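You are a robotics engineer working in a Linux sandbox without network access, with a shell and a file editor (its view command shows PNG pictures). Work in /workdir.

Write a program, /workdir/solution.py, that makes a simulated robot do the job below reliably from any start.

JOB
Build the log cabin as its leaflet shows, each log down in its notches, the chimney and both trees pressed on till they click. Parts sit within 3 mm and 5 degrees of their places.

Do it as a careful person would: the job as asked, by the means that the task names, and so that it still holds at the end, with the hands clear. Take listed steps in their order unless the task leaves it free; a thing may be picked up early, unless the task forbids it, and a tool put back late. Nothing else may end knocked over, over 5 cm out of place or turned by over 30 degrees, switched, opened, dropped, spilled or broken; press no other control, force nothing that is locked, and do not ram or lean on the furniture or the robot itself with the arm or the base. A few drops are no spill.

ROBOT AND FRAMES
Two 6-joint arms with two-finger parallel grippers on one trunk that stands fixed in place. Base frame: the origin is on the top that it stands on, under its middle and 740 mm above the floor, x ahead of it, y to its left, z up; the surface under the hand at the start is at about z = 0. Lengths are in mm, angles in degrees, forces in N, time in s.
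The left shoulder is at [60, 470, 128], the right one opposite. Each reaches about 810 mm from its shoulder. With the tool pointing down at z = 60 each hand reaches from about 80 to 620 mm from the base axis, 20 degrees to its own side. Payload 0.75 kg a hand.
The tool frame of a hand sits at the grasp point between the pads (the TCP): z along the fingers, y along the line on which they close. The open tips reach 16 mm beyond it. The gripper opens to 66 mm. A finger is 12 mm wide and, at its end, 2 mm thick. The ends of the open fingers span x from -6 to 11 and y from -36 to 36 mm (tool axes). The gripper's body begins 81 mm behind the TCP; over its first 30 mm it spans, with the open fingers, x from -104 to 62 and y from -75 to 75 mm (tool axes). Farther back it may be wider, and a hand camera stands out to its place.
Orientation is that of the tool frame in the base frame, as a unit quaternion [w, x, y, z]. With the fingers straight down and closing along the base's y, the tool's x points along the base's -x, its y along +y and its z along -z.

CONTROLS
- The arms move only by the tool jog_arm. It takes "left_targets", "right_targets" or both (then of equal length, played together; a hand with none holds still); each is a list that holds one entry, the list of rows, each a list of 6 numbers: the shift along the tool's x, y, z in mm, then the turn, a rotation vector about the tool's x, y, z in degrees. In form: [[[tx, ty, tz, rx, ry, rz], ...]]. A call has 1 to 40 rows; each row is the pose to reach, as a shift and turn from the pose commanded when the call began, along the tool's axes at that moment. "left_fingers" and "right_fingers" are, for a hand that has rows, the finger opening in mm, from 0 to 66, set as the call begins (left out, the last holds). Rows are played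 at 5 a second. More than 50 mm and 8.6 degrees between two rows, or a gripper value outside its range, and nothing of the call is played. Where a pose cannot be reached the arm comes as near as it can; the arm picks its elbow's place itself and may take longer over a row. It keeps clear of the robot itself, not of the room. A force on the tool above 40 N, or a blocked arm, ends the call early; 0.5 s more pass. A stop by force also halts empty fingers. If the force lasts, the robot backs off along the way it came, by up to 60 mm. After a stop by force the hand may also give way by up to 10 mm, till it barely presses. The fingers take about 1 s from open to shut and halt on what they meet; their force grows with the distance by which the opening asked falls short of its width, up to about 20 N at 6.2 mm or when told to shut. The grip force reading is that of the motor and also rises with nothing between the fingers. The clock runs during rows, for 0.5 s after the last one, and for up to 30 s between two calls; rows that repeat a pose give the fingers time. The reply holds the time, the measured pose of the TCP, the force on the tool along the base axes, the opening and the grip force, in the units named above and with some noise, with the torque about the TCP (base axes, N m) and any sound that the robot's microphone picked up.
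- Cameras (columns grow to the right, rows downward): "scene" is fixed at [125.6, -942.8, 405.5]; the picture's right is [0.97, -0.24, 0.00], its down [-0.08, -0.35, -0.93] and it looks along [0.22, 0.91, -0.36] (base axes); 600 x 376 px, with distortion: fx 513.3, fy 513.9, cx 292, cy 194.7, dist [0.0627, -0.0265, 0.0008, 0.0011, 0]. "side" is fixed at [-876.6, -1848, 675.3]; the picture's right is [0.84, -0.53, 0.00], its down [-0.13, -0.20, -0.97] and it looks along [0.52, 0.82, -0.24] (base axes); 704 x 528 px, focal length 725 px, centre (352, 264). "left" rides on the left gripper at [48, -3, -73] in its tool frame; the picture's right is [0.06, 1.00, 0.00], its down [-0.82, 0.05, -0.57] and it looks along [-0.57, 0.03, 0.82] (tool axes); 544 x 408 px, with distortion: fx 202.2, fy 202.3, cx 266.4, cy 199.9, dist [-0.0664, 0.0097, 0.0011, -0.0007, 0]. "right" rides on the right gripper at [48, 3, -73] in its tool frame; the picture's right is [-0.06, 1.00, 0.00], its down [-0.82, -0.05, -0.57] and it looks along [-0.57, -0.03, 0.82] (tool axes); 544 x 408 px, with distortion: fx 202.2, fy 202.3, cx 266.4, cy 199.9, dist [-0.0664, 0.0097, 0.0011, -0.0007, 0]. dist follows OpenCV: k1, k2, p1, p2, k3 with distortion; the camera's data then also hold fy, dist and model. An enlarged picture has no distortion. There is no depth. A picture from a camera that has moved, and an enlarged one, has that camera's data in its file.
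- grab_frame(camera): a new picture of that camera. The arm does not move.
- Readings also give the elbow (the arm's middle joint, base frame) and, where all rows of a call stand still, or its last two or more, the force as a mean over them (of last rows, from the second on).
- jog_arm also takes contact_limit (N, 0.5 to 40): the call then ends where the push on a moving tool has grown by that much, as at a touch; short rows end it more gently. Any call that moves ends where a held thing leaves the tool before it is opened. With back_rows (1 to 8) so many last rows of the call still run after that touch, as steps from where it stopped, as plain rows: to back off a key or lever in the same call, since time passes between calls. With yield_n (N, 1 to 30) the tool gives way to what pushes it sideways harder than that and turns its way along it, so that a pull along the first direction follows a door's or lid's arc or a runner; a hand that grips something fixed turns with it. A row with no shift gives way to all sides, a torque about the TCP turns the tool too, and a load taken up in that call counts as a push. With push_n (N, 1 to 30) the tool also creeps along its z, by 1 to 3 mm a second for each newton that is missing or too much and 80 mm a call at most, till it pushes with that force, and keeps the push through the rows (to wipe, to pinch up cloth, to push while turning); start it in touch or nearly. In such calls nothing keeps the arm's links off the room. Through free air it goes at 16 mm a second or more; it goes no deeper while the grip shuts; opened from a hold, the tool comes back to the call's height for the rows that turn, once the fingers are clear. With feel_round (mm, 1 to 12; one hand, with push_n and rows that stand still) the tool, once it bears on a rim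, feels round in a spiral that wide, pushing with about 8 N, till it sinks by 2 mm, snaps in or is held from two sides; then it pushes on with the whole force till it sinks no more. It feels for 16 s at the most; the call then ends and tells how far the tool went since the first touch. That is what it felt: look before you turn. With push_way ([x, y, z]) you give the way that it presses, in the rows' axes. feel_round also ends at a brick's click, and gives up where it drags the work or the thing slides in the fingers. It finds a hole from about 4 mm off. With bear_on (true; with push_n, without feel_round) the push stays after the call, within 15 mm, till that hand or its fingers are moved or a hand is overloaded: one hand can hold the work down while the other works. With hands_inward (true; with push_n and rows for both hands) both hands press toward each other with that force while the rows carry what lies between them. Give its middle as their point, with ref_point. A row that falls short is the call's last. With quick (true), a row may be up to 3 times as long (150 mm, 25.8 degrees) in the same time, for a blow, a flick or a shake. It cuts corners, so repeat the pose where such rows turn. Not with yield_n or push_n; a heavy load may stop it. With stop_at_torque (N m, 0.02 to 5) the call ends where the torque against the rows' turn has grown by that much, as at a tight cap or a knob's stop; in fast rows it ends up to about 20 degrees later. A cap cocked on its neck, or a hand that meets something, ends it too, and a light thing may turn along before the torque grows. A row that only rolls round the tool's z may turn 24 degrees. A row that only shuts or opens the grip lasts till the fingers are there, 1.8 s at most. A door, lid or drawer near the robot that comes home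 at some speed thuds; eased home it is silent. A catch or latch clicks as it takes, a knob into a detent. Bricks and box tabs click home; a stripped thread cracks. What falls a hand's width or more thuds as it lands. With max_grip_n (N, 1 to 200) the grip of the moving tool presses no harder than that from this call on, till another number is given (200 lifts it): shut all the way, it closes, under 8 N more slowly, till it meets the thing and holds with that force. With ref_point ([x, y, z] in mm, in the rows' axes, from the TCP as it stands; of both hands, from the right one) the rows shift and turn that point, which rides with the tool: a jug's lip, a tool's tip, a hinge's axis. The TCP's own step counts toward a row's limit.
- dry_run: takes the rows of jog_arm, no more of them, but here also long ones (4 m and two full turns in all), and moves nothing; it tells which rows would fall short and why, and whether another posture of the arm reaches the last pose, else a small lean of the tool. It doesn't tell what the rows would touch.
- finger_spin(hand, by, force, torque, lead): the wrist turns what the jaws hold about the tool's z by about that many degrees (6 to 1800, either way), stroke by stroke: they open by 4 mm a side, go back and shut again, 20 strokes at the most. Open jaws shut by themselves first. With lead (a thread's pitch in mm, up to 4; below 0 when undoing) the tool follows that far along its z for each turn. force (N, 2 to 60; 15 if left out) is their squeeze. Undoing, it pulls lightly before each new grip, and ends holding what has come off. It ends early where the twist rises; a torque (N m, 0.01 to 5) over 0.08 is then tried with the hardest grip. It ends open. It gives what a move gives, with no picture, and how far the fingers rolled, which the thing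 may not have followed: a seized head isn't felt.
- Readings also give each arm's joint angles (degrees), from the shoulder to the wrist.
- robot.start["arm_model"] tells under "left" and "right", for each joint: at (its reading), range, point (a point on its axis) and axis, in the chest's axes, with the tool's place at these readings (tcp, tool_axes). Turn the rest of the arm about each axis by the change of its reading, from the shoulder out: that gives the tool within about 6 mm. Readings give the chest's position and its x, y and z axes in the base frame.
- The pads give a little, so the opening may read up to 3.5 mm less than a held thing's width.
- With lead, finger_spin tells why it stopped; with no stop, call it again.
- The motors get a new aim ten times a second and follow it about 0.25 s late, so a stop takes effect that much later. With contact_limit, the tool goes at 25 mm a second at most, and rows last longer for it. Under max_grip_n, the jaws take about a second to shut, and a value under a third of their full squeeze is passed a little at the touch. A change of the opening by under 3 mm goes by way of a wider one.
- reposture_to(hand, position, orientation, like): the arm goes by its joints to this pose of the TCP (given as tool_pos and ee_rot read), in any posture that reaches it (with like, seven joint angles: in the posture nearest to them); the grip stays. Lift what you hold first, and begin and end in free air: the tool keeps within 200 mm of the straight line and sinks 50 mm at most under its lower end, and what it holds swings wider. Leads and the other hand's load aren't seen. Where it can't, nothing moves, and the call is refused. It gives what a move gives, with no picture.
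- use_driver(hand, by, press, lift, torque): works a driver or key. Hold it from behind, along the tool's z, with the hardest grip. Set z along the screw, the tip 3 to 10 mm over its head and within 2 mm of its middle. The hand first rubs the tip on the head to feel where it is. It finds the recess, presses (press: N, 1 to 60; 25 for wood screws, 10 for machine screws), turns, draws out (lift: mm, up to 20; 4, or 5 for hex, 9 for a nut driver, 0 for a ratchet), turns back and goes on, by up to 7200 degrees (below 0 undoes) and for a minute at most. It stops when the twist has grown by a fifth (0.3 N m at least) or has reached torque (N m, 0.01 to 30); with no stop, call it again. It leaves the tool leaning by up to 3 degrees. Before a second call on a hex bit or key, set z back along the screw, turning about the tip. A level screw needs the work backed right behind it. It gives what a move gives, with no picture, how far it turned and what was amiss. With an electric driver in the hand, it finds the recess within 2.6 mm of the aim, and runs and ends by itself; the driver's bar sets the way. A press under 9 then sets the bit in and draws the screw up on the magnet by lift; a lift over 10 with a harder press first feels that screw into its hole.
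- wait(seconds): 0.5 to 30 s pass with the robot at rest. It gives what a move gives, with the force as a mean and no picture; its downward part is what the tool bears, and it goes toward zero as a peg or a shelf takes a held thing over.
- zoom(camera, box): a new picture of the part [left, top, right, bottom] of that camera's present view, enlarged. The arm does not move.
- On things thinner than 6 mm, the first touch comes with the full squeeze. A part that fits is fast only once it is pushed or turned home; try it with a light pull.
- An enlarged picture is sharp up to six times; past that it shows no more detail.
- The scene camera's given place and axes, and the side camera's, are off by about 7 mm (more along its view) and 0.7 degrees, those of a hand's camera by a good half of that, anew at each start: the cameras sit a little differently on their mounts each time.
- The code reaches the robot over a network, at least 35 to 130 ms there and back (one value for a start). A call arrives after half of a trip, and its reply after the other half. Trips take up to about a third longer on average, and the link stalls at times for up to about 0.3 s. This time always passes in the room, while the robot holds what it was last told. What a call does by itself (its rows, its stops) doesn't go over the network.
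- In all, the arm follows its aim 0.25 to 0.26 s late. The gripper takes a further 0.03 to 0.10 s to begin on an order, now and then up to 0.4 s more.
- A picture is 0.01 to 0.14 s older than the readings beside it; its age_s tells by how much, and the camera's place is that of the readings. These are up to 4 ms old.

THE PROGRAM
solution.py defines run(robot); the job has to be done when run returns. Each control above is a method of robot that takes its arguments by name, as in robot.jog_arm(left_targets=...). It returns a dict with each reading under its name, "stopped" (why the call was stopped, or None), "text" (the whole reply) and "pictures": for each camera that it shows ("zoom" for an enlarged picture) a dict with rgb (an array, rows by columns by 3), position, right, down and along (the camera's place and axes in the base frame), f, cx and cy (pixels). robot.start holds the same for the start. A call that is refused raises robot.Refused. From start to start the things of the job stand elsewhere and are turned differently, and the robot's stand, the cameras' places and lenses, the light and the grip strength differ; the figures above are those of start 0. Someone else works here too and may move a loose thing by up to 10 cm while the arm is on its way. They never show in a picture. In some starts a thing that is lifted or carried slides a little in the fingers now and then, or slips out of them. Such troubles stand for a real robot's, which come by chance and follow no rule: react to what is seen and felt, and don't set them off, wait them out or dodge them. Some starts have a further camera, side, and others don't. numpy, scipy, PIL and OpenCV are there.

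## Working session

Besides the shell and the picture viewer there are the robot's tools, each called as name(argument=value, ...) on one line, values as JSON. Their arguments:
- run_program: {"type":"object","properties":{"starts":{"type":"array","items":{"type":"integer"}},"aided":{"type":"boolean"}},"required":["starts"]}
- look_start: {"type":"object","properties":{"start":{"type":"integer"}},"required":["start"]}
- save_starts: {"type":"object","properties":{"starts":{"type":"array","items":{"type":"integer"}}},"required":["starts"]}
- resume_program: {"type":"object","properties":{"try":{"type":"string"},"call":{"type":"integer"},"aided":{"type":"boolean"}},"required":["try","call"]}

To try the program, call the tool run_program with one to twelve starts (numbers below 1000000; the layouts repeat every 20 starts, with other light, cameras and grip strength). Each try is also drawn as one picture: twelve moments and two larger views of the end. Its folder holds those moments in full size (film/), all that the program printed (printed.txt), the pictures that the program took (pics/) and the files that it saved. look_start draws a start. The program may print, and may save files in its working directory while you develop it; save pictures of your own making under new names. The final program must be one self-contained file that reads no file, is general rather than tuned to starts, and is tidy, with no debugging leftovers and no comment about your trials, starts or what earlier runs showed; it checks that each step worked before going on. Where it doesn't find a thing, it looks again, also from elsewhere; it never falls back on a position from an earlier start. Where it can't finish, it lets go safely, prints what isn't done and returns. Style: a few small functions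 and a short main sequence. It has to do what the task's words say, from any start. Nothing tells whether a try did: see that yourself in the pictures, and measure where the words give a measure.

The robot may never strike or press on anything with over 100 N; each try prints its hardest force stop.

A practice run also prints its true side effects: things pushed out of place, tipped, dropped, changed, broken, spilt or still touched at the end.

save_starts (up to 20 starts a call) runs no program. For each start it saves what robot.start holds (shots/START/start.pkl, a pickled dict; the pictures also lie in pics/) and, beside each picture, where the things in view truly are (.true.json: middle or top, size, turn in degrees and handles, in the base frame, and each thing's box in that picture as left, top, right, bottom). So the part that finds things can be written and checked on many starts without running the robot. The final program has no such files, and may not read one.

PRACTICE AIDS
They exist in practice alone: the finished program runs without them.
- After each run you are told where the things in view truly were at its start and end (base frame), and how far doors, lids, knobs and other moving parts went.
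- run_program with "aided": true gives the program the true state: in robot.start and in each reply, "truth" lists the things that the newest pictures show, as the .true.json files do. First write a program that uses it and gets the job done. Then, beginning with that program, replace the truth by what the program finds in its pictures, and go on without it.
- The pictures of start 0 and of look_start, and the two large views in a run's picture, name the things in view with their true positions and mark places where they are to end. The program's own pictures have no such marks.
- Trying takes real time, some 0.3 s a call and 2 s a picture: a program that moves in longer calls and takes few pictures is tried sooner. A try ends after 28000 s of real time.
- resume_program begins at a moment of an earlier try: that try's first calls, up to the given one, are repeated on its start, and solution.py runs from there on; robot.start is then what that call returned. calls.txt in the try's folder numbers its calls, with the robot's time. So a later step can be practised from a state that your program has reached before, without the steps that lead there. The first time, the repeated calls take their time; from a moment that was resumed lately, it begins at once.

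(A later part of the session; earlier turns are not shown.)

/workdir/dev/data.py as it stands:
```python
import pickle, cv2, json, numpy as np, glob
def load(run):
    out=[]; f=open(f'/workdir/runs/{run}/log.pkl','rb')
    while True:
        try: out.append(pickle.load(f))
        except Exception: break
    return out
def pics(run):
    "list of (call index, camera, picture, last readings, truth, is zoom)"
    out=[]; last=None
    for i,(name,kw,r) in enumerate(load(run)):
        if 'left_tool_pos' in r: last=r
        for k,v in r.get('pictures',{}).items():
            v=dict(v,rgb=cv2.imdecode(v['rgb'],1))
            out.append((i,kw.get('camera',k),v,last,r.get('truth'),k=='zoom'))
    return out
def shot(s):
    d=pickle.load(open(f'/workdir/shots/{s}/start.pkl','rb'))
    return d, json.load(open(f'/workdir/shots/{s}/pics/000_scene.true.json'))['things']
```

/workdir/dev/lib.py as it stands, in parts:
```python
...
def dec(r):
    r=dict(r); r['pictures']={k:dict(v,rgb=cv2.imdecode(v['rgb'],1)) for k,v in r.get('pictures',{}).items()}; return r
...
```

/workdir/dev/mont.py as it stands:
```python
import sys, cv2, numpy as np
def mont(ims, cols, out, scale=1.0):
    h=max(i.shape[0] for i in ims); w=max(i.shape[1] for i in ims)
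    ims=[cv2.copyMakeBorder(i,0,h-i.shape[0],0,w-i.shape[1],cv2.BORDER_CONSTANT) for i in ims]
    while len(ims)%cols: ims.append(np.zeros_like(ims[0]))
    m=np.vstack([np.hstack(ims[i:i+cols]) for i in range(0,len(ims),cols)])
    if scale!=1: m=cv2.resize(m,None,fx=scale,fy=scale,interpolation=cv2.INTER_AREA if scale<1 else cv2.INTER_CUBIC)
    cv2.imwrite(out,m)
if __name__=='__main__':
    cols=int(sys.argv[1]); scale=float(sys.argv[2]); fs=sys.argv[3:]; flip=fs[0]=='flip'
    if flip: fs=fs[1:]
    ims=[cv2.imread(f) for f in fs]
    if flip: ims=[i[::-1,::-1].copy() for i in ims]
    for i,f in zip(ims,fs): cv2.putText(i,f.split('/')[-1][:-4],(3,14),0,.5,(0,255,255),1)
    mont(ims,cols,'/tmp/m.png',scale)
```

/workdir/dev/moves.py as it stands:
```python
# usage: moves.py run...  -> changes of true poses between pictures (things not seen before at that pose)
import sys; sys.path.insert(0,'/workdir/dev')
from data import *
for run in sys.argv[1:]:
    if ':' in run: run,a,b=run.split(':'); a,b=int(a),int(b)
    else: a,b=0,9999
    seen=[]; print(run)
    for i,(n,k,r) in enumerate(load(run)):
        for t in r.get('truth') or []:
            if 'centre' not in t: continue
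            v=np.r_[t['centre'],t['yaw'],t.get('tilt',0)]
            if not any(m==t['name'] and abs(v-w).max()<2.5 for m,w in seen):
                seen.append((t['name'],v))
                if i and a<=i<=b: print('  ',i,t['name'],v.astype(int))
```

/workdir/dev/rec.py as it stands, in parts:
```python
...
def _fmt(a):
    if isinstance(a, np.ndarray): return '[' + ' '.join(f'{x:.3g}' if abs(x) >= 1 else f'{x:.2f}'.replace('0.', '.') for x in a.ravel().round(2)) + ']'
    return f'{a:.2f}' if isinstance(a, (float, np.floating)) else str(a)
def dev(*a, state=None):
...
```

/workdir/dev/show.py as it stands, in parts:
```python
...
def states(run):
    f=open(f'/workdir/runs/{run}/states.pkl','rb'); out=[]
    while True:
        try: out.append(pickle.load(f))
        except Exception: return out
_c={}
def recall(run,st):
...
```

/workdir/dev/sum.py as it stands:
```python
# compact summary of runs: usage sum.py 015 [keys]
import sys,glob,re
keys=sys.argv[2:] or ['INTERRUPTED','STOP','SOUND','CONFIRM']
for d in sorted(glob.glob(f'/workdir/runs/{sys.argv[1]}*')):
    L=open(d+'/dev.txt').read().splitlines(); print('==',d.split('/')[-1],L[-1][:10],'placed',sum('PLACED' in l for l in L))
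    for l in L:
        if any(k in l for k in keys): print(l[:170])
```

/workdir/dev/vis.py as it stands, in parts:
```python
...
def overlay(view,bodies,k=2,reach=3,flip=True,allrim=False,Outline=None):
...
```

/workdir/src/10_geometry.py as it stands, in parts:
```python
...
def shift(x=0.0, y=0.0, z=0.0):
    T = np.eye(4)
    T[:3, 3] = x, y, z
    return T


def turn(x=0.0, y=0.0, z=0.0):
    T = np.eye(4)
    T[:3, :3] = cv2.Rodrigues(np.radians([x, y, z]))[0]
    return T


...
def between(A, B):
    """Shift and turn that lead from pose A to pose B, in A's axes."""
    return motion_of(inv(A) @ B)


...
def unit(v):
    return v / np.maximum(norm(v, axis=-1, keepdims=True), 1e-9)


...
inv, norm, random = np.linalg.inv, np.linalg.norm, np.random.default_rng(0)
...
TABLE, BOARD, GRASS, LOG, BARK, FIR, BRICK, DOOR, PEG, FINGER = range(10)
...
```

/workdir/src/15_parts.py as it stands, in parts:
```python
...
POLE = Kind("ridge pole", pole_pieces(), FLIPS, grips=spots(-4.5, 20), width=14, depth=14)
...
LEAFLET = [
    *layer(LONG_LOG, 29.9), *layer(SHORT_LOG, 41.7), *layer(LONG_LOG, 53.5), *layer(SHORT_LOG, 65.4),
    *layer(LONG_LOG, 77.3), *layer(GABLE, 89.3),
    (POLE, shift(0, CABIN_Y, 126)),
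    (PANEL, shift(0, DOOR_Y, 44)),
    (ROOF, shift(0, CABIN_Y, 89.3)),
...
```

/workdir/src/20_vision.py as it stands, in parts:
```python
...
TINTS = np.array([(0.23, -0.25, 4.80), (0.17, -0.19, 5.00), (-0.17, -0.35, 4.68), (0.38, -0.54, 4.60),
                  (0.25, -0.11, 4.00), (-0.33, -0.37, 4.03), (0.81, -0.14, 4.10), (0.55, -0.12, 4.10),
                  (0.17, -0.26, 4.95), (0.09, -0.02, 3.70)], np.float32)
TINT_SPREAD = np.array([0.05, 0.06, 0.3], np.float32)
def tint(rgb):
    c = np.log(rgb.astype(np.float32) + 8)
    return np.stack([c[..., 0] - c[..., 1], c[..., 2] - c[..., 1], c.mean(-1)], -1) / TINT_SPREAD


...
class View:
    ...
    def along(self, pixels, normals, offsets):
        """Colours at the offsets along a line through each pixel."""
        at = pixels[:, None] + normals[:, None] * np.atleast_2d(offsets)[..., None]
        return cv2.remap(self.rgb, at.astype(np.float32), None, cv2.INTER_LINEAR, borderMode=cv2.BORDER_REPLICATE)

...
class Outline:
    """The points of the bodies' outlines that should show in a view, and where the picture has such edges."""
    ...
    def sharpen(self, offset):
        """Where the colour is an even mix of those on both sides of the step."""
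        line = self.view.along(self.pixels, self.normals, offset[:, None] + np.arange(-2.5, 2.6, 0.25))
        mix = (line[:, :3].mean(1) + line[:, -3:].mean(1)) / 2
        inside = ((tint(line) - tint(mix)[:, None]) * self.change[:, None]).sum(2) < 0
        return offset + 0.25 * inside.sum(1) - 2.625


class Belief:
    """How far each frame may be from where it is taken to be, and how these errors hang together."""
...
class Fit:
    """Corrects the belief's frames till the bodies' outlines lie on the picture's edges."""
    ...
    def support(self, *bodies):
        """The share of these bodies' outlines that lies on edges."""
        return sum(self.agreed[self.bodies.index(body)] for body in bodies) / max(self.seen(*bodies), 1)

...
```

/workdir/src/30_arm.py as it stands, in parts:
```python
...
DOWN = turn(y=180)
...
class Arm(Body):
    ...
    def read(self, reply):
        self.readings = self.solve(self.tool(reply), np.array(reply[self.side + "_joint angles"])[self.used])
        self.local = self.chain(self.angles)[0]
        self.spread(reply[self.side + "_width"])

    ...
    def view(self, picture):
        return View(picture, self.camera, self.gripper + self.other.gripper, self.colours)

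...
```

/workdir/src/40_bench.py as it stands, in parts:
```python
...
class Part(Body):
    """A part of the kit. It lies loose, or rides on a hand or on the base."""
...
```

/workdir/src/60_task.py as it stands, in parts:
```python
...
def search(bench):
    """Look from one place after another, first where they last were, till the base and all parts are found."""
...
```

```bash
cd /workdir; export OMP_NUM_THREADS=1; python3 dev/sum.py 017_start5 | head -30;  python3 dev/sum.py 017_start6 | head -30; grep 'PLAN chim' runs/017_start[56]/dev.txt | cut -c1-220| head -3; grep -c FOUND runs/017*/dev.txt
```

```text
== 017_start5  564  755  placed 15
 452  600 CONFIRM gable 0.44 165 0.60 [2.43 .67 3.7 .95 -1.88 .52]
 464  623 CONFIRM ridge pole 0.37 529 0.36 [.22 .55 -.10 .25 -.05 -.30]
 467  625 CONFIRM ridge pole 0.37 425 0.32 [.04 .03 -.01 -.00 .00 -.03]
 472  632 CONFIRM ridge pole 0.43 376 0.41 [.00 .02 .00 .00 -.02 -.05]
 476  637 CONFIRM ridge pole 0.38 370 0.41 [-.00 .01 -.01 .02 -.01 -.06]
 479  640 CONFIRM ridge pole 0.58 295 0.56 [-.01 .06 -.00 -.01 -.02 .03]
 480  640 INTERRUPTED the ridge pole did not go down
 483  644 CONFIRM ridge pole 0.38 485 0.38 [.04 .13 -.02 -.05 -.03 -.16]
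 486  646 CONFIRM ridge pole 0.40 379 0.46 [.06 .01 -.00 .01 .00 -.04]
 491  653 CONFIRM ridge pole 0.45 363 0.47 [-.05 .00 -.01 .02 .01 -.05]
 494  656 CONFIRM ridge pole 0.69 312 0.70 [.01 .05 -.02 -.00 .01 .00]
 563  750 INTERRUPTED a pose is out of reach
 563  750 INTERRUPTED a pose is out of reach
 563  750 INTERRUPTED a pose is out of reach
 563  750 INTERRUPTED a pose is out of reach
 563  750 INTERRUPTED a pose is out of reach
 563  750 INTERRUPTED a pose is out of reach
 563  750 INTERRUPTED a pose is out of reach
== 017_start6  599  763  placed 15
 165  211 STOP stopped in row 11 (left hand): the held thing left the tool; the commanded pose is now the measured one
 165  211 INTERRUPTED stopped in row 11 (left hand): the held thing left the tool; the commanded pose is now the measured one
 345  417 CONFIRM short log 0.37 117 0.51 [-1.44 -.24 .62 -.20 1.41 .02]
 348  419 CONFIRM short log 0.40 104 0.43 [-.94 -.01 -.39 -.16 .53 -.13]
 351  424 CONFIRM short log 0.69 257 0.66 [.32 .19 -.12 .11 .36 .45]
 352  424 CONFIRM short log 0.40 104 0.54 [-.51 -.33 1.12 -.11 1.84 .19]
 354  427 CONFIRM short log 0.68 129 0.73 [.05 -.07 .25 -.01 .41 .21]
 355  427 CONFIRM short log 0.45 77 0.41 [-1.12 .30 -1.3 .00 -1.26 -.26]
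 374  456 CONFIRM long log 0.70 498 0.67 [-.04 .21 -.22 .21 .18 .31]
 384  470 CONFIRM long log 0.68 441 0.65 [-.03 .08 -.11 -.02 .14 .26]
 389  477 CONFIRM long log 0.62 326 0.57 [.15 .03 -.05 -.12 .11 .19]
 400  488 CONFIRM long log 0.62 399 0.66 [.16 -.45 -3.2 .98 .03 -.12]
 426  522 CONFIRM long log 0.69 483 0.75 [.71 -.05 1.43 .27 1.09 -.03]
 478  596 CONFIRM gable 0.68 114 1.00 [-1.55 -.01 -2.72 -.08 1.67 .15]
 483  603 CONFIRM gable 0.67 108 1.00 [-.91 .10 -1.88 .13 1.52 .13]
 497  617 CONFIRM gable 0.44 190 0.60 [1.63 -1.34 2.27 -1.27 -2.45 -1.58]
 509  641 CONFIRM ridge pole 0.57 531 0.58 [.04 .17 -.04 .11 -.02 -.13]
 598  757 INTERRUPTED a pose is out of reach
 598  757 INTERRUPTED a pose is out of reach
 598  757 INTERRUPTED a pose is out of reach
 598  757 INTERRUPTED a pose is out of reach
 598  757 INTERRUPTED a pose is out of reach
 598  757 INTERRUPTED a pose is out of reach
 598  757 INTERRUPTED a pose is out of reach
runs/017_start5/dev.txt: 563  750 PLAN chimney 2.18 right hold [-.87 .50 29.2] z [.18 .29 -.94] x [-.47 -.81 -.34] [36 -27 158 15 31 -35] [54 28 61 2 71 -6]
runs/017_start5/dev.txt: 563  750 PLAN chimney 2.18 right hold [-.87 .50 29.2] z [.18 .29 -.94] x [-.47 -.81 -.34] [36 -27 158 15 31 -35] [54 28 61 2 71 -6]
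runs/017_start5/dev.txt: 563  750 PLAN chimney 2.18 right hold [-.87 .50 29.2] z [.18 .29 -.94] x [-.47 -.81 -.34] [36 -27 158 15 31 -35] [54 28 61 2 71 -6]
runs/017_start0/dev.txt:18
runs/017_start2/dev.txt:18
runs/017_start5/dev.txt:18
runs/017_start6/dev.txt:19
```

```bash
cd /workdir; export OMP_NUM_THREADS=1; cat > dev/hist.py <<'E'
# hist.py RUN : for each seat: last OVER, DOWN, PLACED estimates, final estimate and mean truth
exec(open('/workdir/dev/show.py').read().split("if __name__")[0])
import re
for run in sys.argv[1:]:
    L=open(f'/workdir/runs/{run}/dev.txt').read().splitlines(); rows=[]; cur={}; ns=0
    for l in L:
        if 'settle' in l: ns+=1
        for k in ('OVER','DOWN','PLACED'):
            if f' {k} ' in l: cur[k]=np.array(re.search(r'\[(.*?)\]',l).group(1).split(),float)
        if 'PLACED' in l: rows.append((int(l.split()[0]),l.split('PLACED ')[1].split(' [')[0],dict(cur),ns)); ns=0
    st=states(run)[-1]; B=st['base']; print(run)
    f=lambda v:' '.join(f'{x:5.1f}' for x in v)
    for i,(n,name,c,ns) in enumerate(rows):
        e=between(B@LEAFLET[i][1],st['parts'][st['seats'][i]][1]) if i<15 and st['seats'][i]>=0 else np.zeros(6)
        print(f'{n:4d} {name:10s} s{ns:2d} over',f(c['OVER'][[0,1,5]]),'| down',f(c['DOWN'][[0,1,2,3,4,5]]),'| placed',f(c['PLACED'][[0,1,2,5]]),'| end',f(e[[0,1,2,5]]))
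E
python3 dev/hist.py 017_start5 017_start6; python3 - <<'E'
import sys; sys.path.insert(0,'/workdir/dev')
from data import *
L=load('017_start5'); 
for n,k,r in L[::-1]:
    if r.get('truth'): print(r['truth'][:2]); break
E
grep -v guess runs/017_start6/dev.txt | awk '$1>=160 && $1<=180' | cut -c1-200; python3 dev/moves.py 017_start6:160:185
```

```text
017_start5
  92 long log   s13 over   1.9   0.3   0.0 | down  -1.0  -0.5   0.8   0.0   0.3   0.1 | placed  -0.8  -0.7   0.3   0.1 | end   0.1   0.3  -0.2   0.2
 119 long log   s 4 over   0.3  -0.0   0.0 | down   0.3   0.7   0.3  -0.2   0.4   0.3 | placed   0.1   0.6  -0.3   0.3 | end   0.2   0.4   0.5   0.4
 153 short log  s 8 over   0.0   0.2   0.1 | down   0.9  -1.1   0.1   0.0   0.3   0.1 | placed   0.8  -0.9  -0.5   0.3 | end   0.3  -2.2   0.4   0.1
 186 short log  s 5 over   0.6   0.2   0.0 | down   0.6  -0.7   0.8  -0.3  -0.1  -0.0 | placed   0.5  -0.5   0.5  -0.1 | end   0.8  -1.1   0.1   0.1
 224 long log   s10 over   0.5  -0.4  -0.1 | down   1.2   0.6   0.8  -0.1   0.1  -0.1 | placed   1.5   0.4  -0.5  -0.1 | end   1.2   0.5  -0.1   0.6
 256 long log   s 7 over   0.0  -0.3  -0.1 | down   0.8   0.5   0.4   0.5  -0.3  -0.1 | placed   0.2   0.7   0.5  -0.3 | end   0.3   0.3   1.0  -0.5
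 286 short log  s 4 over  -0.5   0.6  -0.1 | down  -0.7  -0.0   0.2  -0.2   0.0  -0.0 | placed  -0.7  -0.2   0.2   0.1 | end  -0.2  -0.9   0.2   0.3
 320 short log  s 5 over   0.4  -0.2   0.0 | down   0.2  -0.8   1.0  -0.2   0.7  -0.1 | placed  -0.1  -0.9   0.9  -0.1 | end   0.6  -0.9   0.1   0.0
 353 long log   s 7 over   0.4   0.1   0.0 | down   1.8   0.1   0.1   0.8  -0.1   0.1 | placed   2.1  -0.2  -0.1   0.1 | end  -1.1   0.7  -0.2   0.2
 395 long log   s13 over  -0.5   0.2  -0.0 | down  -0.5   0.6   0.2   0.4  -0.1   0.0 | placed  -1.0  -0.2  -2.4  -0.6 | end  -0.5   1.0   0.8   0.6
 421 gable      s 3 over   0.6   0.0  -0.1 | down   0.5  -0.5   0.6   0.0  -0.6  -0.2 | placed   0.9  -0.4   0.4   0.1 | end   0.8   1.2  -0.1   1.2
 452 gable      s 4 over   0.3   0.6   0.1 | down   0.4   0.6   0.0   0.1   0.1   0.1 | placed   0.1   1.0  -0.1  -0.1 | end   0.7   1.5   0.2   0.0
 499 ridge pole s10 over   0.2  -0.0   0.1 | down  -1.3   0.1  -0.1   0.1   0.2   0.2 | placed  -1.6  -0.0  -0.2   0.1 | end  -1.6   0.2   0.2   0.2
 530 door       s 4 over  -0.1  -0.3   0.1 | down   0.4  -0.1   0.3  -0.5  -0.2   0.1 | placed   0.6  -0.0  -0.4  -0.2 | end   0.6   0.2  -0.2   0.0
 563 roof       s 7 over   0.5  -0.5   0.2 | down   0.5  -0.4   1.6   0.1   0.4   0.3 | placed   1.0   0.2   0.8   0.1 | end   0.0   0.0   0.0   0.0
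017_start6
  87 long log   s 4 over   0.6   0.3  -0.2 | down   0.6   1.0   0.5   0.8   0.2  -0.0 | placed   0.6   0.7   0.3   0.1 | end   0.4   0.6   0.2   0.2
 123 long log   s 9 over   0.8  -0.6  -0.2 | down   1.5  -0.1   1.8   0.2  -0.1  -0.0 | placed   1.0  -0.2  -0.3   0.1 | end   1.2   1.1   0.1  -0.4
 154 short log  s 6 over   0.9  -0.3   0.0 | down   0.7  -0.4  -0.3  -0.1   0.2   0.0 | placed   0.7  -0.4  -0.3   0.1 | end   0.8  -1.4   0.3  -0.1
 212 short log  s 4 over   0.5   0.1   0.0 | down   0.7  -0.4   0.5  -0.2   0.2  -0.3 | placed   0.7  -0.7   0.2  -0.4 | end   0.5  -2.4   1.2  -0.5
 239 long log   s 4 over  -0.3  -0.2  -0.3 | down   0.7   1.0   1.2   0.2  -1.2  -0.1 | placed   1.1   0.6   1.5  -0.1 | end   0.8   0.9   1.0  -0.8
 265 long log   s 3 over  -0.7   0.2   0.0 | down  -0.8   0.1   0.5   0.0  -0.6  -0.0 | placed  -0.8   0.2   0.4  -0.1 | end   0.3  -0.4   0.8  -0.6
 290 short log  s 2 over  -0.6  -0.1  -0.1 | down   1.0  -1.6   0.1  -0.4   0.1  -0.1 | placed   0.8  -1.8   0.1   0.0 | end   1.0  -1.6   0.2   0.2
 359 short log  s 3 over  -0.5  -0.0   0.2 | down  -0.6  -0.1  -0.7  -0.1   0.2   0.2 | placed  -1.5  -0.1   0.0  -0.8 | end   0.6  -0.4   0.3  -0.0
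 401 long log   s12 over  -0.2   0.4   0.2 | down   0.6   1.3   0.5   0.6  -0.0   0.1 | placed   0.8   0.8   0.0   0.1 | end   0.5   1.5  -3.8   0.5
 433 long log   s 7 over  -0.1  -0.4  -0.1 | down   1.2   0.1  -0.2   0.4   0.2   0.1 | placed   2.0  -0.2   0.3   0.2 | end   0.3   0.7   0.1   0.2
 460 gable      s 4 over  -0.3   0.2  -0.1 | down   0.1  -0.3   0.2  -0.5  -0.3  -0.1 | placed   0.3  -0.8   0.5  -0.1 | end   0.1  -0.7   0.1   0.2
 497 gable      s 8 over  -0.3  -0.2  -0.2 | down   0.4  -0.1   0.5  -0.0  -0.4  -0.0 | placed  -0.1   0.2   0.7  -0.1 | end   0.1   0.8   0.5  -0.2
 539 ridge pole s13 over  -0.4  -0.5   0.1 | down  -0.8  -1.6   0.9  -0.2   0.3   0.4 | placed  -0.8  -1.5   0.5   0.1 | end  -0.7  -1.4   0.4   0.1
 566 door       s 2 over   0.5  -0.1   0.2 | down  -0.2   0.5   0.3   1.1   0.1   0.4 | placed  -0.6  -0.1  -0.1   0.1 | end  -0.4   0.2  -0.1   0.1
 598 roof       s 6 over  -0.8  -0.3  -0.1 | down  -1.2  -0.5   1.8  -0.1   0.3  -0.1 | placed  -0.7  -0.2   0.7  -0.1 | end   0.0   0.0   0.0   0.0
[{'name': 'cabin base', 'centre': [360.0, 43.0, 15.0], 'size': [220.0, 200.0, 30.0], 'yaw': -90.0, 'tilt': 0, 'foot_top_z': [0.0, 30.0]}, {'name': 'long log', 'centre': [345.0, 43.0, 77.0], 'size': [170.0, 22.0, 24.0], 'yaw': -89.0, 'tilt': 0, 'foot_top_z': [65.0, 89.0]}]
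 160  198 look left [-.07 .21 -.17 -.04 .04 .07] base 0.00 0 all 0.97 1928 surprise 7
 161  201   settle [-.00 -.24 -1.13] 0.34
 162  202 GRIPPED 20.30 [.54 -.28 -.41 -.30 -.04 .15]
 163  204 travel right [280 -340 290] height 210.69
 164  208 travel left [385 -27.7 81.4] height 95.57
 165  211 STOP stopped in row 11 (left hand): the held thing left the tool; the commanded pose is now the measured one
 165  211 INTERRUPTED stopped in row 11 (left hand): the held thing left the tool; the commanded pose is now the measured one
 166  213 travel left [400 341 280] height 149.45
 168  218 look left [-.23 .38 .52 -.04 .05 .08] base 0.97 759 all 0.96 2544 surprise 5
 169  218 travel left [270 165 270] height 270.00
 171  222 look left [.81 .36 -1.07 .01 -.03 .02] base 0.99 734 all 0.98 3483 surprise 12
 172  222 FOUND short log 0.86 [339 430 10.4] 72.92 0.24
 172  222 PLAN short log 54.48 left hold [3.25 -8.84 7.96] z [.74 -.03 -.67] x [.05 1 .00] [13 18 112 -5 77 -91] [78 30 97 -60 56 22]
 172  222 travel left [356 421 88.7] height 88.71
 174  229 look left [.14 -.19 .67 .14 -.06 -.00] base 0.71 144 all 0.92 2192 surprise 16
 176  231 look left [-.02 .27 -.16 -.15 .01 -.03] base 0.73 135 all 0.88 1965 surprise 9
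 178  233 look left [-.05 .03 -.26 -.02 .03 -.03] base 0.56 98 all 0.86 1568 surprise 3 base:0.56
 179  236   settle [-.04 -.87 -.97] 0.40
 180  237 GRIPPED 22.20 [.72 -.92 -.34 .00 .31 -.25]
017_start6
   163 short log [303 468  47 -85   5]
   165 short log [ 329  427   20 -107  113]
   166 short log [ 331  426   20 -107   99]
   180 short log [ 330  427   20 -107  102]
   181 short log [ 329  427   46 -107  102]
   182 short log [312  37  48 -92 179]
   184 short log [312  37  30 -92 179]
```

```bash
cd /workdir; export OMP_NUM_THREADS=1; awk '$1<=63' runs/017_start0/dev.txt | grep -E 'FOUND|travel|BIAS|guess (ridge|chim|door|tree|gable|roof)' | cut -c1-130 | grep -v 'guess gable' | head -70; awk '$1==27' runs/017_start2/dev.txt | cut -c1-150
```

```text
   0    0 travel left [280 340 290] height 290.00
   1    3 travel right [282 -49.3 270] height 215.40
   3    5 travel right [290 -95 270] height 265.12
   5    7 travel right [300 -135 230] height 230.00
   7   10 BIAS [-.06 .08 -.11 .91 1.01 2] [1.2 .47 .66 .43 .53 1.8]
   7   10 travel right [280 -340 290] height 231.12
   8   14 travel left [290 105 270] height 270.00
  10   17 travel left [290 165 270] height 267.05
  12   19 travel left [300 205 230] height 230.00
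  14   22 BIAS [.02 .13 .19 .16 1.28 .92] [1.2 .50 .64 .42 .55 1.57]
  14   22 travel left [270 165 270] height 232.77
  17   26 FOUND long log 1.00 [217 294 19.6] -86.79 1.00
  18   26 FOUND long log 0.92 [270 297 19.7] -86.80 1.00
  19   26 FOUND short log 0.98 [208 475 19] 93.10 1.00
  20   26 FOUND long log 1.00 [323 302 19.5] -86.84 1.00
  21   26 FOUND short log 0.92 [261 478 19.7] -86.85 1.00
  22   26 FOUND short log 0.98 [315 483 19.2] -86.94 1.00
  23   26 FOUND short log 0.99 [368 485 19.7] 93.13 1.00
  24   26   guess door 0.49 0.51 538 -0.23 [332 -189 32.2] -92.65 1.00
  24   26 travel left [305 400 300] height 270.42
  27   33 FOUND long log 0.94 [374 305 20.8] -86.68 1.00
  28   33   guess ridge pole 0.00 0.00 368 -1.42 [227 281 15.6] 93.03 1.00
  28   33 travel left [410 375 270] height 270.00
  31   37 FOUND long log 0.94 [427 309 22.5] -86.67 1.00
  32   37 FOUND gable 1.00 [424 489 20.4] -86.53 1.00
  33   37 FOUND long log 0.96 [478 313 21.6] -86.61 1.00
  34   37   guess ridge pole 0.03 0.03 344 0.23 [331 305 13.8] 93.37 1.00
  34   37 travel right [270 -95 270] height 270.00
  37   42   guess tree 1.00 1.00 273 0.21 [220 -239 6.87] 62.63 1.00
  37   42   guess tree 0.24 0.31 268 -0.40 [226 -205 29.1] -2.13 -0.24
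  37   42 FOUND tree 1.00 [219 -238 8.62] 59.29 1.00
  38   42   guess tree 1.00 1.00 262 0.09 [236 -165 7.56] 81.94 1.00
  38   42 FOUND tree 1.00 [236 -165 8.69] 81.43 1.00
  39   42   guess chimney 1.00 1.00 319 0.41 [202 -311 10.9] -43.21 1.00
  39   42   guess chimney 0.58 0.58 303 0.12 [196 -336 13.1] 163.92 0.06
  39   42 FOUND chimney 1.00 [202 -312 9.8] -41.77 1.00
  40   42   guess door 1.00 1.00 452 0.25 [341 -191 30.4] -103.13 1.00
  40   42 FOUND door 1.00 [339 -190 33.5] -103.00 1.00
  40   42 travel right [305 -330 300] height 268.84
  43   46   guess roof 0.69 0.69 1113 0.29 [310 -372 10.6] -103.14 1.00
  43   46 FOUND roof 0.69 [309 -372 9.91] -103.20 1.00
  43   46 travel right [410 -305 270] height 270.00
  46   49 FOUND gable 1.00 [468 -240 20.6] -102.96 1.00
  47   49   guess ridge pole 0.53 0.53 583 0.57 [429 -405 18.4] 76.87 1.00
  47   49 travel right [380 -117 270] height 270.00
  50   52   guess ridge pole 0.14 0.17 181 0.20 [332 -287 14.8] -12.59 1.00
  50   52 travel right [220 -195 270] height 267.08
  52   55 travel right [340 -425 300] height 269.97
  55   59   guess ridge pole 0.45 0.45 669 0.27 [428 -405 14.9] 76.65 1.00
  55   59 travel left [400 165 270] height 270.00
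  58   62   guess ridge pole 0.00 0.00 165 -0.01 [278 291 15.8] 96.61 1.00
  59   62   guess ridge pole 0.00 0.00 297 -0.30 [268 497 17.6] 93.55 1.00
  59   62 travel left [220 265 270] height 270.00
  61   66 travel left [340 495 300] height 267.47
  63   69 travel left [480 315 97.5] height 97.53
  27   32   guess short log 0.99 0.99 968 0.57 [387 446 20.5] 86.10 1.00
  27   32   guess short log 0.99 0.99 661 0.48 [388 446 21.1] -93.74 0.49
  27   32   guess short log 0.99 0.99 657 0.55 [388 446 20.6] 86.50 0.49
  27   32   guess gable 0.67 0.67 895 0.30 [386 447 23.8] -93.45 1.00
  27   32   guess gable 0.47 0.47 708 0.09 [385 447 20.4] -93.56 -0.01
  27   32 FOUND short log 0.99 [388 446 19.8] 86.89 0.50
  27   32 travel left [410 375 270] height 270.00
```

```bash
cd /workdir; export OMP_NUM_THREADS=1; cat dev/vis.py; cat > /tmp/a.py <<'E'
exec(open('/workdir/dev/show.py').read().split("if __name__")[0])
ims=[]
run='017_start0'; S=states(run); st=[s for s in S if s['n']<=47][-1]; b,views,part=recall(run,st)
L=_c[run][0]; v=b.arms[1].view(list(dec(L[47][2])['pictures'].values())[0])
g=Part(POLE,shift(429,-405,18.4)@turn(z=76.87)); f=Fit(v,[g],Belief({g:(6,6,8,2,2,3)}),b.known); print(f.support(g))
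ims.append(overlay(v,[g],k=2,Outline=Outline))
for run,n in (('017_start5',464),('017_start6',509),('017_start5',462)):
    S=states(run); st=[s for s in S if s['n']<=n][-1]; b,views,part=recall(run,st); ims.append(overlay(views[0],b.known,k=2,Outline=Outline))
mont(ims,2,'/tmp/m.png',0.8)
E
python3 /tmp/a.py
```

```text
import sys; sys.path.insert(0,'/workdir/dev')
from data import *
from mont import mont
np.set_printoptions(precision=2,suppress=True,linewidth=200)
def overlay(view,bodies,k=2,reach=3,flip=True,allrim=False,Outline=None):
    Outline=Outline or globals()['Outline']
    im=cv2.resize(view.rgb.astype(np.uint8)[:,:,::-1],None,fx=k,fy=k,interpolation=cv2.INTER_CUBIC)
    def dot(p,c): cv2.circle(im,tuple(((p+.5)*k*16-8).astype(int)),12,c,-1,cv2.LINE_AA,4)
    if allrim:
        eye=view.camera.pose[:3,3]
        px=view.project(np.vstack([Outline.rim(b,0,eye) for b in bodies])[:,:3])
        for p in px[view.contains(px,0)]: dot(p,(255,200,0))
    o=Outline(view,bodies)
    if len(o.points): off,sc=o.search(1+2*o.tolerance); ok=((abs(off)<2*o.tolerance[:,None]+.3)&(sc>.25)).any(1)
    else: ok=[]
    for p,g in zip(o.pixels,ok): dot(p,(0,255,0) if g else (0,0,255))
    return im[::-1,::-1].copy() if flip else im
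0.5311938619023407
```

View /tmp/m.png

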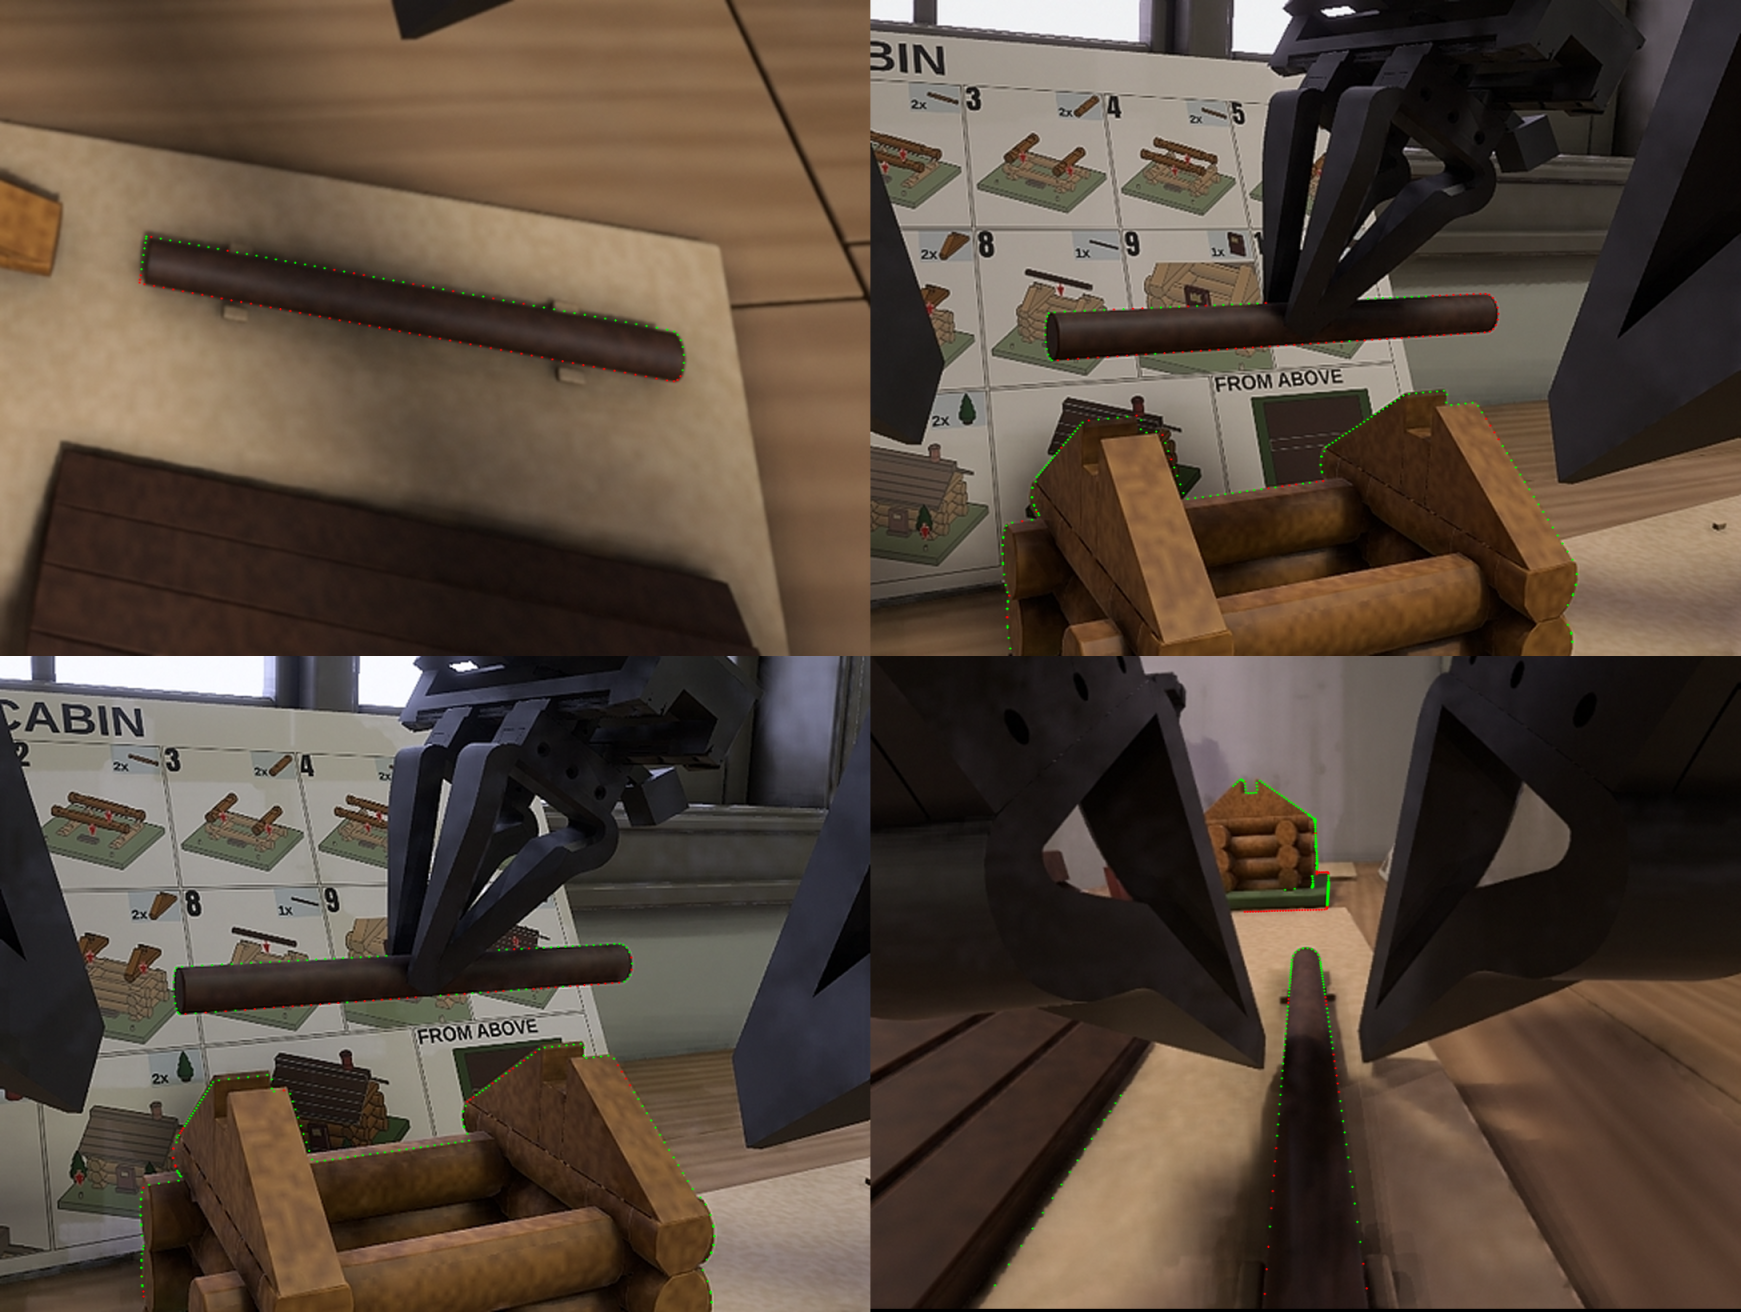

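```bash
cd /workdir; export OMP_NUM_THREADS=1; cat > /tmp/a.py <<'E'
exec(open('/workdir/dev/show.py').read().split("if __name__")[0])
def rep(v,g,known):
    o=Outline(v,[g],known); off,sc=o.search(np.full(len(o.points),4.)); sh=o.sharpen(off[:,0])
    line=tint(v.along(o.pixels,o.normals,np.arange(-6,7)))
    raw=v.along(o.pixels,o.normals,np.arange(-6,7)).mean(2)
    for name,m in (('A',o.normals[:,1]>.7),('B',o.normals[:,1]<-.7)):
        print(name,m.sum(),'off',np.median(off[m,0]),'sharp',np.median(sh[m]).round(2),'score',np.median(sc[m,0]).round(2),'tol',o.tolerance[m].mean().round(2),'step',np.median(line[m,9]-line[m,3],0),'exp',o.change[m][0],'raw',np.median(raw[m],0).round())
run='017_start0'; S=states(run); st=[s for s in S if s['n']<=47][-1]; b,views,part=recall(run,st)
L=_c[run][0]; v=b.arms[1].view(list(dec(L[47][2])['pictures'].values())[0])
g=Part(POLE,shift(429,-405,18.4)@turn(z=76.87)); f=Fit(v,[g],Belief({g:(6,6,8,2,2,3)}),b.known); print(f.support(g)); rep(v,g,b.known)
for run,n in (('017_start5',464),('017_start6',509),('017_start5',462)):
    S=states(run); st=[s for s in S if s['n']<=n][-1]; b,views,part=recall(run,st); print(run,n); rep(views[0],[p for p in b.parts if p.kind is POLE][0],b.known)
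E
python3 /tmp/a.py
```

```text
0.5311938619023407
A 54 off 0.0 sharp 0.12 score 0.34 tol 0.99 step [-2.83 -0.98  2.68] exp [-0.4  -2.33  2.67] raw [32. 30. 29. 27. 28. 37. 48. 57. 63. 71. 82. 86. 90.]
B 55 off 0.0 sharp 0.12 score 0.09 tol 1.0 step [-3.63  0.2   2.7 ] exp [-0.4  -2.33  2.67] raw [36. 33. 30. 28. 25. 27. 43. 60. 68. 69. 70. 73. 75.]
017_start5 464
A 43 off 0.0 sharp -0.38 score 0.43 tol 0.95 step [-3.19 -0.77  2.17] exp [-0.4  -2.33  2.67] raw [ 60.  56.  53.  52.  49.  51.  93. 110. 104. 104. 100.  92.  81.]
B 55 off -1.0 sharp -0.12 score 0.07 tol 0.95 step [-8.31  3.13  5.16] exp [-0.4  -2.33  2.67] raw [ 19.  17.  15.  15.  16.  13.  59. 114. 104. 105. 108. 108. 109.]
017_start6 509
A 42 off 0.0 sharp -0.12 score 0.6 tol 0.95 step [-2.77 -1.55  2.06] exp [-0.4  -2.33  2.67] raw [ 53.  51.  50.  48.  47.  48.  87. 102.  96.  95.  93.  88.  93.]
B 53 off 0.0 sharp -0.12 score 0.14 tol 0.95 step [-7.56  1.09  4.52] exp [-0.4  -2.33  2.67] raw [ 22.  21.  19.  19.  19.  15.  64. 103.  95.  96.  96.  95. 103.]
017_start5 462
A 5 off 0.0 sharp 0.38 score 0.56 tol 0.85 step [-1.99 -2.36  2.64] exp [-0.4  -2.33  2.67] raw [ 68.  68.  68.  69.  65.  59.  93. 162. 165. 160. 157. 160. 160.]
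numpy/_core/fromnumeric.py:3860: RuntimeWarning: Mean of empty slice.
  return _methods._mean(a, axis=axis, dtype=dtype,
numpy/_core/_methods.py:144: RuntimeWarning: invalid value encountered in scalar divide
  ret = ret.dtype.type(ret / rcount)
numpy/_core/_methods.py:144: RuntimeWarning: invalid value encountered in divide
  ret = ret.dtype.type(ret / rcount)
/tmp/a.py:7: RuntimeWarning: Mean of empty slice.
  print(name,m.sum(),'off',np.median(off[m,0]),'sharp',np.median(sh[m]).round(2),'score',np.median(sc[m,0]).round(2),'tol',o.tolerance[m].mean().round(2),'step',np.median(line[m,9]-line[m,3],0),'exp',o.change[m][0],'raw',np.median(raw[m],0).round())
numpy/_core/_methods.py:136: RuntimeWarning: invalid value encountered in divide
  ret = um.true_divide(
Traceback (most recent call last):
  File "/tmp/a.py", line 12, in <module>
    S=states(run); st=[s for s in S if s['n']<=n][-1]; b,views,part=recall(run,st); print(run,n); rep(views[0],[p for p in b.parts if p.kind is POLE][0],b.known)
                                                                                                  ~~~^^^^^^^^^^^^^^^^^^^^^^^^^^^^^^^^^^^^^^^^^^^^^^^^^^^^^^^^^^^^
  File "/tmp/a.py", line 7, in rep
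    print(name,m.sum(),'off',np.median(off[m,0]),'sharp',np.median(sh[m]).round(2),'score',np.median(sc[m,0]).round(2),'tol',o.tolerance[m].mean().round(2),'step',np.median(line[m,9]-line[m,3],0),'exp',o.change[m][0],'raw',np.median(raw[m],0).round())
                                                                                                                                                                                                          ~~~~~~~~~~~^^^
IndexError: index 0 is out of bounds for axis 0 with size 0
```

```bash
cd /workdir; export OMP_NUM_THREADS=1; cat > /tmp/a.py <<'E'
exec(open('/workdir/dev/show.py').read().split("if __name__")[0])
N='TABLE BOARD GRASS LOG BARK FIR BRICK DOOR PEG FINGER'.split(); D={}
for run in ('017_start5','017_start6','017_start2','015_start3','015_start4','015_start1'):
    S=states(run)
    for st in S[8::7]:
        b,views,part=recall(run,st); v=views[0]
        o=Outline(v,b.known)
        if len(o.points)<5: continue
        line=tint(v.along(o.pixels,o.normals,np.arange(-2,3))); step=(line[:,3]+line[:,4]-line[:,0]-line[:,1])/2
        bg=norm((o.change+TINTS[o.colour]/TINT_SPREAD)[:,None]-TINTS/TINT_SPREAD,axis=2).argmin(1)
        for c,g,s in zip(o.colour,bg,step): D.setdefault((c,g),[]).append(s)
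pickle.dump(D,open('/tmp/steps.pkl','wb'))
for (c,g),s in sorted(D.items()):
    s=np.array(s)
    if len(s)<150: continue
    e=(TINTS[g]-TINTS[c])/TINT_SPREAD; m=np.median(s,0)
    def sc(e):
        a=s@e/norm(e); return np.mean(np.minimum(a/min(.6*norm(e),3.5),1).clip(0)**2*(a.clip(0)/norm(s,axis=1))**2>.25)
    print(f'{N[c]:6s}{N[g]:6s}{len(s):6d}',_fmt(e),'got',_fmt(m),'diff',_fmt(m-e),f'{sc(e):.2f} {sc(unit(m)*norm(e)):.2f}')
E
python3 /tmp/a.py 2>&1 | tail -40
```

```text
GRASS TABLE  11477 [8 1.67 .40] got [5.35 1.18 .36] diff [-2.65 -.49 -.04] 0.86 0.86
LOG   TABLE  39812 [-3 4.83 .67] got [-2.7 2.78 .44] diff [.30 -2.05 -.23] 0.84 0.87
LOG   GRASS  27760 [-11 3.17 .27] got [-6.73 1.73 -.41] diff [4.27 -1.43 -.68] 0.94 0.95
LOG   BARK     463 [-2.6 7.17 -2] got [-1.06 2.51 -1.76] diff [1.54 -4.66 .24] 0.64 0.74
BARK  TABLE  13832 [-.40 -2.33 2.67] got [-1.26 -1.08 1.78] diff [-.86 1.26 -.88] 0.72 0.76
BARK  GRASS   6106 [-8.4 -4 2.27] got [-4.75 -2.03 .64] diff [3.65 1.97 -1.62] 0.93 0.93
BARK  LOG      435 [2.6 -7.17 2] got [1.74 -4.46 -.84] diff [-.86 2.71 -2.84] 0.82 0.83
FIR   TABLE   2138 [11.2 2 2.57] got [5.89 2.06 2.48] diff [-5.31 .06 -.09] 0.97 0.96
FIR   BARK     167 [11.6 4.33 -.10] got [7.14 1.47 -2.04] diff [-4.46 -2.86 -1.94] 0.99 1.00
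FIR   BRICK    154 [22.8 3.83 .23] got [13.4 1.75 .22] diff [-9.43 -2.08 -.01] 0.99 0.99
BRICK TABLE    611 [-11.6 -1.83 2.33] got [-8.42 -.17 1.94] diff [3.18 1.66 -.40] 0.98 0.99
DOOR  TABLE   3428 [-6.4 -2.17 2.33] got [-3.42 -.60 1.22] diff [2.98 1.56 -1.11] 0.65 0.65
DOOR  LOG      407 [-3.4 -7 1.67] got [-3.66 -2.69 -.26] diff [-.26 4.31 -1.93] 0.66 0.74
DOOR  BARK     197 [-6 .17 -.33] got [-2.84 -.26 -.67] diff [3.16 -.43 -.34] 0.71 0.73
PEG   GRASS   1512 [-6.8 -1.5 -.90] got [-4.14 -1.27 -.55] diff [2.66 .23 .35] 0.90 0.89
PEG   DOOR     447 [7.6 2.33 -2.83] got [5.38 .78 -2.06] diff [-2.22 -1.55 .77] 0.68 0.67
```

```bash
cd /workdir; export OMP_NUM_THREADS=1; python3 - <<'E'
import glob,pickle,numpy as np,itertools
W={}
for f in glob.glob('runs/01[4567]*/dev.txt'):
    for l in open(f):
        if ' PLAN ' in l: k=' '.join(w for w in l.split(' PLAN ')[1].split()[:2] if w.isalpha())
        if 'GRIPPED' in l: W.setdefault(k,[]).append(float(l.split('GRIPPED')[1].split()[0]))
for k,v in W.items(): print(k,len(v),np.percentile(v,[0,10,50,90,100]))
D=pickle.load(open('/tmp/steps.pkl','rb')); norm=np.linalg.norm
for key in ((4,0),(3,0),(7,0)):
    s=np.array(D[key]); R=[]
    for e in itertools.product(np.arange(-7,.1,.5),np.arange(-3,6,.5),(.67,1.5,2.67)):
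        e=np.array(e); a=s@e/norm(e)
        if norm(e)>3.3: R.append((np.mean(np.minimum(a/min(.6*norm(e),3.5),1).clip(0)**2*(a.clip(0)/(1e-6+norm(s,axis=1)))**2>.25),*e))
    print(key,np.round(sorted(R)[-3:],2).tolist())
E
grep -h -A3 'PUSH\|SOUND' runs/016*/dev.txt | cut -c1-400 | head -20
```

```text
long log 47 [11.3 20.3 20.5 20.7 20.9]
short log 29 [20.2  20.38 20.6  20.9  22.2 ]
door 6 [32.6  32.75 32.95 33.15 33.3 ]
tree 3 [28.4  28.44 28.6  28.6  28.6 ]
gable 11 [16.7 16.7 19.2 20.7 20.8]
ridge pole 4 [12.4  12.43 12.5  12.5  12.5 ]
roof 2 [17.   17.02 17.1  17.18 17.2 ]
(4, 0) [[0.76, -1.0, -2.0, 2.67], [0.76, -1.5, -2.0, 2.67], [0.77, -1.5, -1.5, 2.67]]
(3, 0) [[0.91, -2.5, 2.5, 0.67], [0.92, -3.0, 2.0, 0.67], [0.92, -3.0, 1.5, 0.67]]
(7, 0) [[0.71, -3.0, -1.5, 0.67], [0.71, -3.0, -1.0, 1.5], [0.71, -3.0, -0.5, 1.5]]
 100  127 SOUND heard: snap
 100  127 PUSH 10 [-.14 -.36 -.17 .10 .43 .01] stopped in row 10 (right hand): it sank and bears again, or is held from two sides; the commanded pose is now the measured one ['time_s: 126.7', 'right_tool_pos: [278.8, 119.9, 47.8]', 'right_ee_rot: [0.232, -0.474, 0.837, 0.148]', 'right_force: [1.1, 5.5, 1.9]', 'right_mean force: [0.0, 1.65, 8.35]', 'right_wrist_torque: [-0.07, -0.04, 0.05]', 'right
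 101  142 STOP stopped in row 10 (right hand): it sank and bears again, or is held from two sides; the commanded pose is now the measured one
 101  142 PUSH 18 [-1.27 .31 -1.52 1.72 2.93 -.18] stopped in row 10 (right hand): it sank and bears again, or is held from two sides; the commanded pose is now the measured one ['time_s: 141.5', 'right_tool_pos: [278.6, 119.7, 46.5]', 'right_ee_rot: [0.254, -0.469, 0.831, 0.159]', 'right_force: [-1.5, -3.2, -3.2]', 'right_mean force: [1.28, -1.87, 11.32]', 'right_wrist_torque: [0.32, -0.09, 0.06]
 102  160 STOP stopped in row 10 (right hand): it sank and bears again, or is held from two sides; the commanded pose is now the measured one
 102  160 SOUND heard: pop
 102  160 PUSH 26 [-3.9 .57 -7.88 .63 1.35 -.71] stopped in row 10 (right hand): it sank and bears again, or is held from two sides; the commanded pose is now the measured one ['time_s: 160.4', 'right_tool_pos: [279.4, 123.2, 40.1]', 'right_ee_rot: [0.24, -0.467, 0.837, 0.151]', 'right_force: [2.2, 7.2, 2.9]', 'right_mean force: [-0.66, -2.73, 13.24]', 'right_wrist_torque: [-0.37, 0.15, -0.04]', '
 103  160 look left [-.03 .80 -.16 -.14 -.01 .02] base 0.85 1575 all 0.87 1775 surprise 20
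 104  160 look right [-.74 -.12 .54 .00 -.11 .00] base 0.99 309 all 0.95 550 surprise 8
 104  160 inspect [1.98 -1.22 1.39 -.05 -.10 -.02] doubt [.55 .23 .63 .57 1.58 .80] [True, True]
--
 142  219 SOUND heard: snap
 142  219 PUSH 10 [.88 -.68 .26 .44 1.4 .05] stopped in row 10 (right hand): it sank and bears again, or is held from two sides; the commanded pose is now the measured one ['time_s: 219.4', 'right_tool_pos: [280.1, -28.9, 42.2]', 'right_ee_rot: [0.02, -0.495, 0.868, 0.026]', 'right_force: [1.1, 0.5, -0.2]', 'right_mean force: [5.11, 9.42, 10.86]', 'right_wrist_torque: [0.0, 0.03, 0.02]', 'right_wi
 143  236 STOP stopped in row 10 (right hand): it sank and bears again, or is held from two sides; the commanded pose is now the measured one
 143  236 PUSH 18 [2.86 -1.14 -.97 1.9 3.02 .07] stopped in row 10 (right hand): it sank and bears again, or is held from two sides; the commanded pose is now the measured one ['time_s: 236.4', 'right_tool_pos: [279.1, -31.6, 41.2]', 'right_ee_rot: [0.038, -0.495, 0.868, 0.032]', 'right_force: [0.8, 0.3, 1.1]', 'right_mean force: [0.31, -2.87, 11.6]', 'right_wrist_torque: [0.03, 0.07, -0.02]', 'ri
 144  254 STOP stopped in row 10 (right hand): it sank and bears again, or is held from two sides; the commanded pose is now the measured one
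 144  254 PUSH 26 [2.38 -.53 -2.71 3.13 4.12 -.11] stopped in row 10 (right hand): it sank and bears again, or is held from two sides; the commanded pose is now the measured one ['time_s: 253.8', 'right_tool_pos: [279.2, -31.6, 39.6]', 'right_ee_rot: [0.052, -0.493, 0.868, 0.035]', 'right_force: [1.0, 0.1, -1.1]', 'right_mean force: [0.2, -4.63, 12.67]', 'right_wrist_torque: [0.2, -0.01, -0.04]', 
 145  254 look left [.86 1.22 -.57 -.14 .09 .00] base 0.97 935 all 0.92 1451 surprise 60 roof:0.29
 146  254 look right [-2.48 1.36 1.2 -.07 -.17 -.15] base 1.00 545 all 0.98 1268 surprise 33
 146  254 inspect [1.58 -.79 2.88 -2.76 -4.26 -.16] doubt [.31 .21 .52 .28 .86 .83] [True, True]
```

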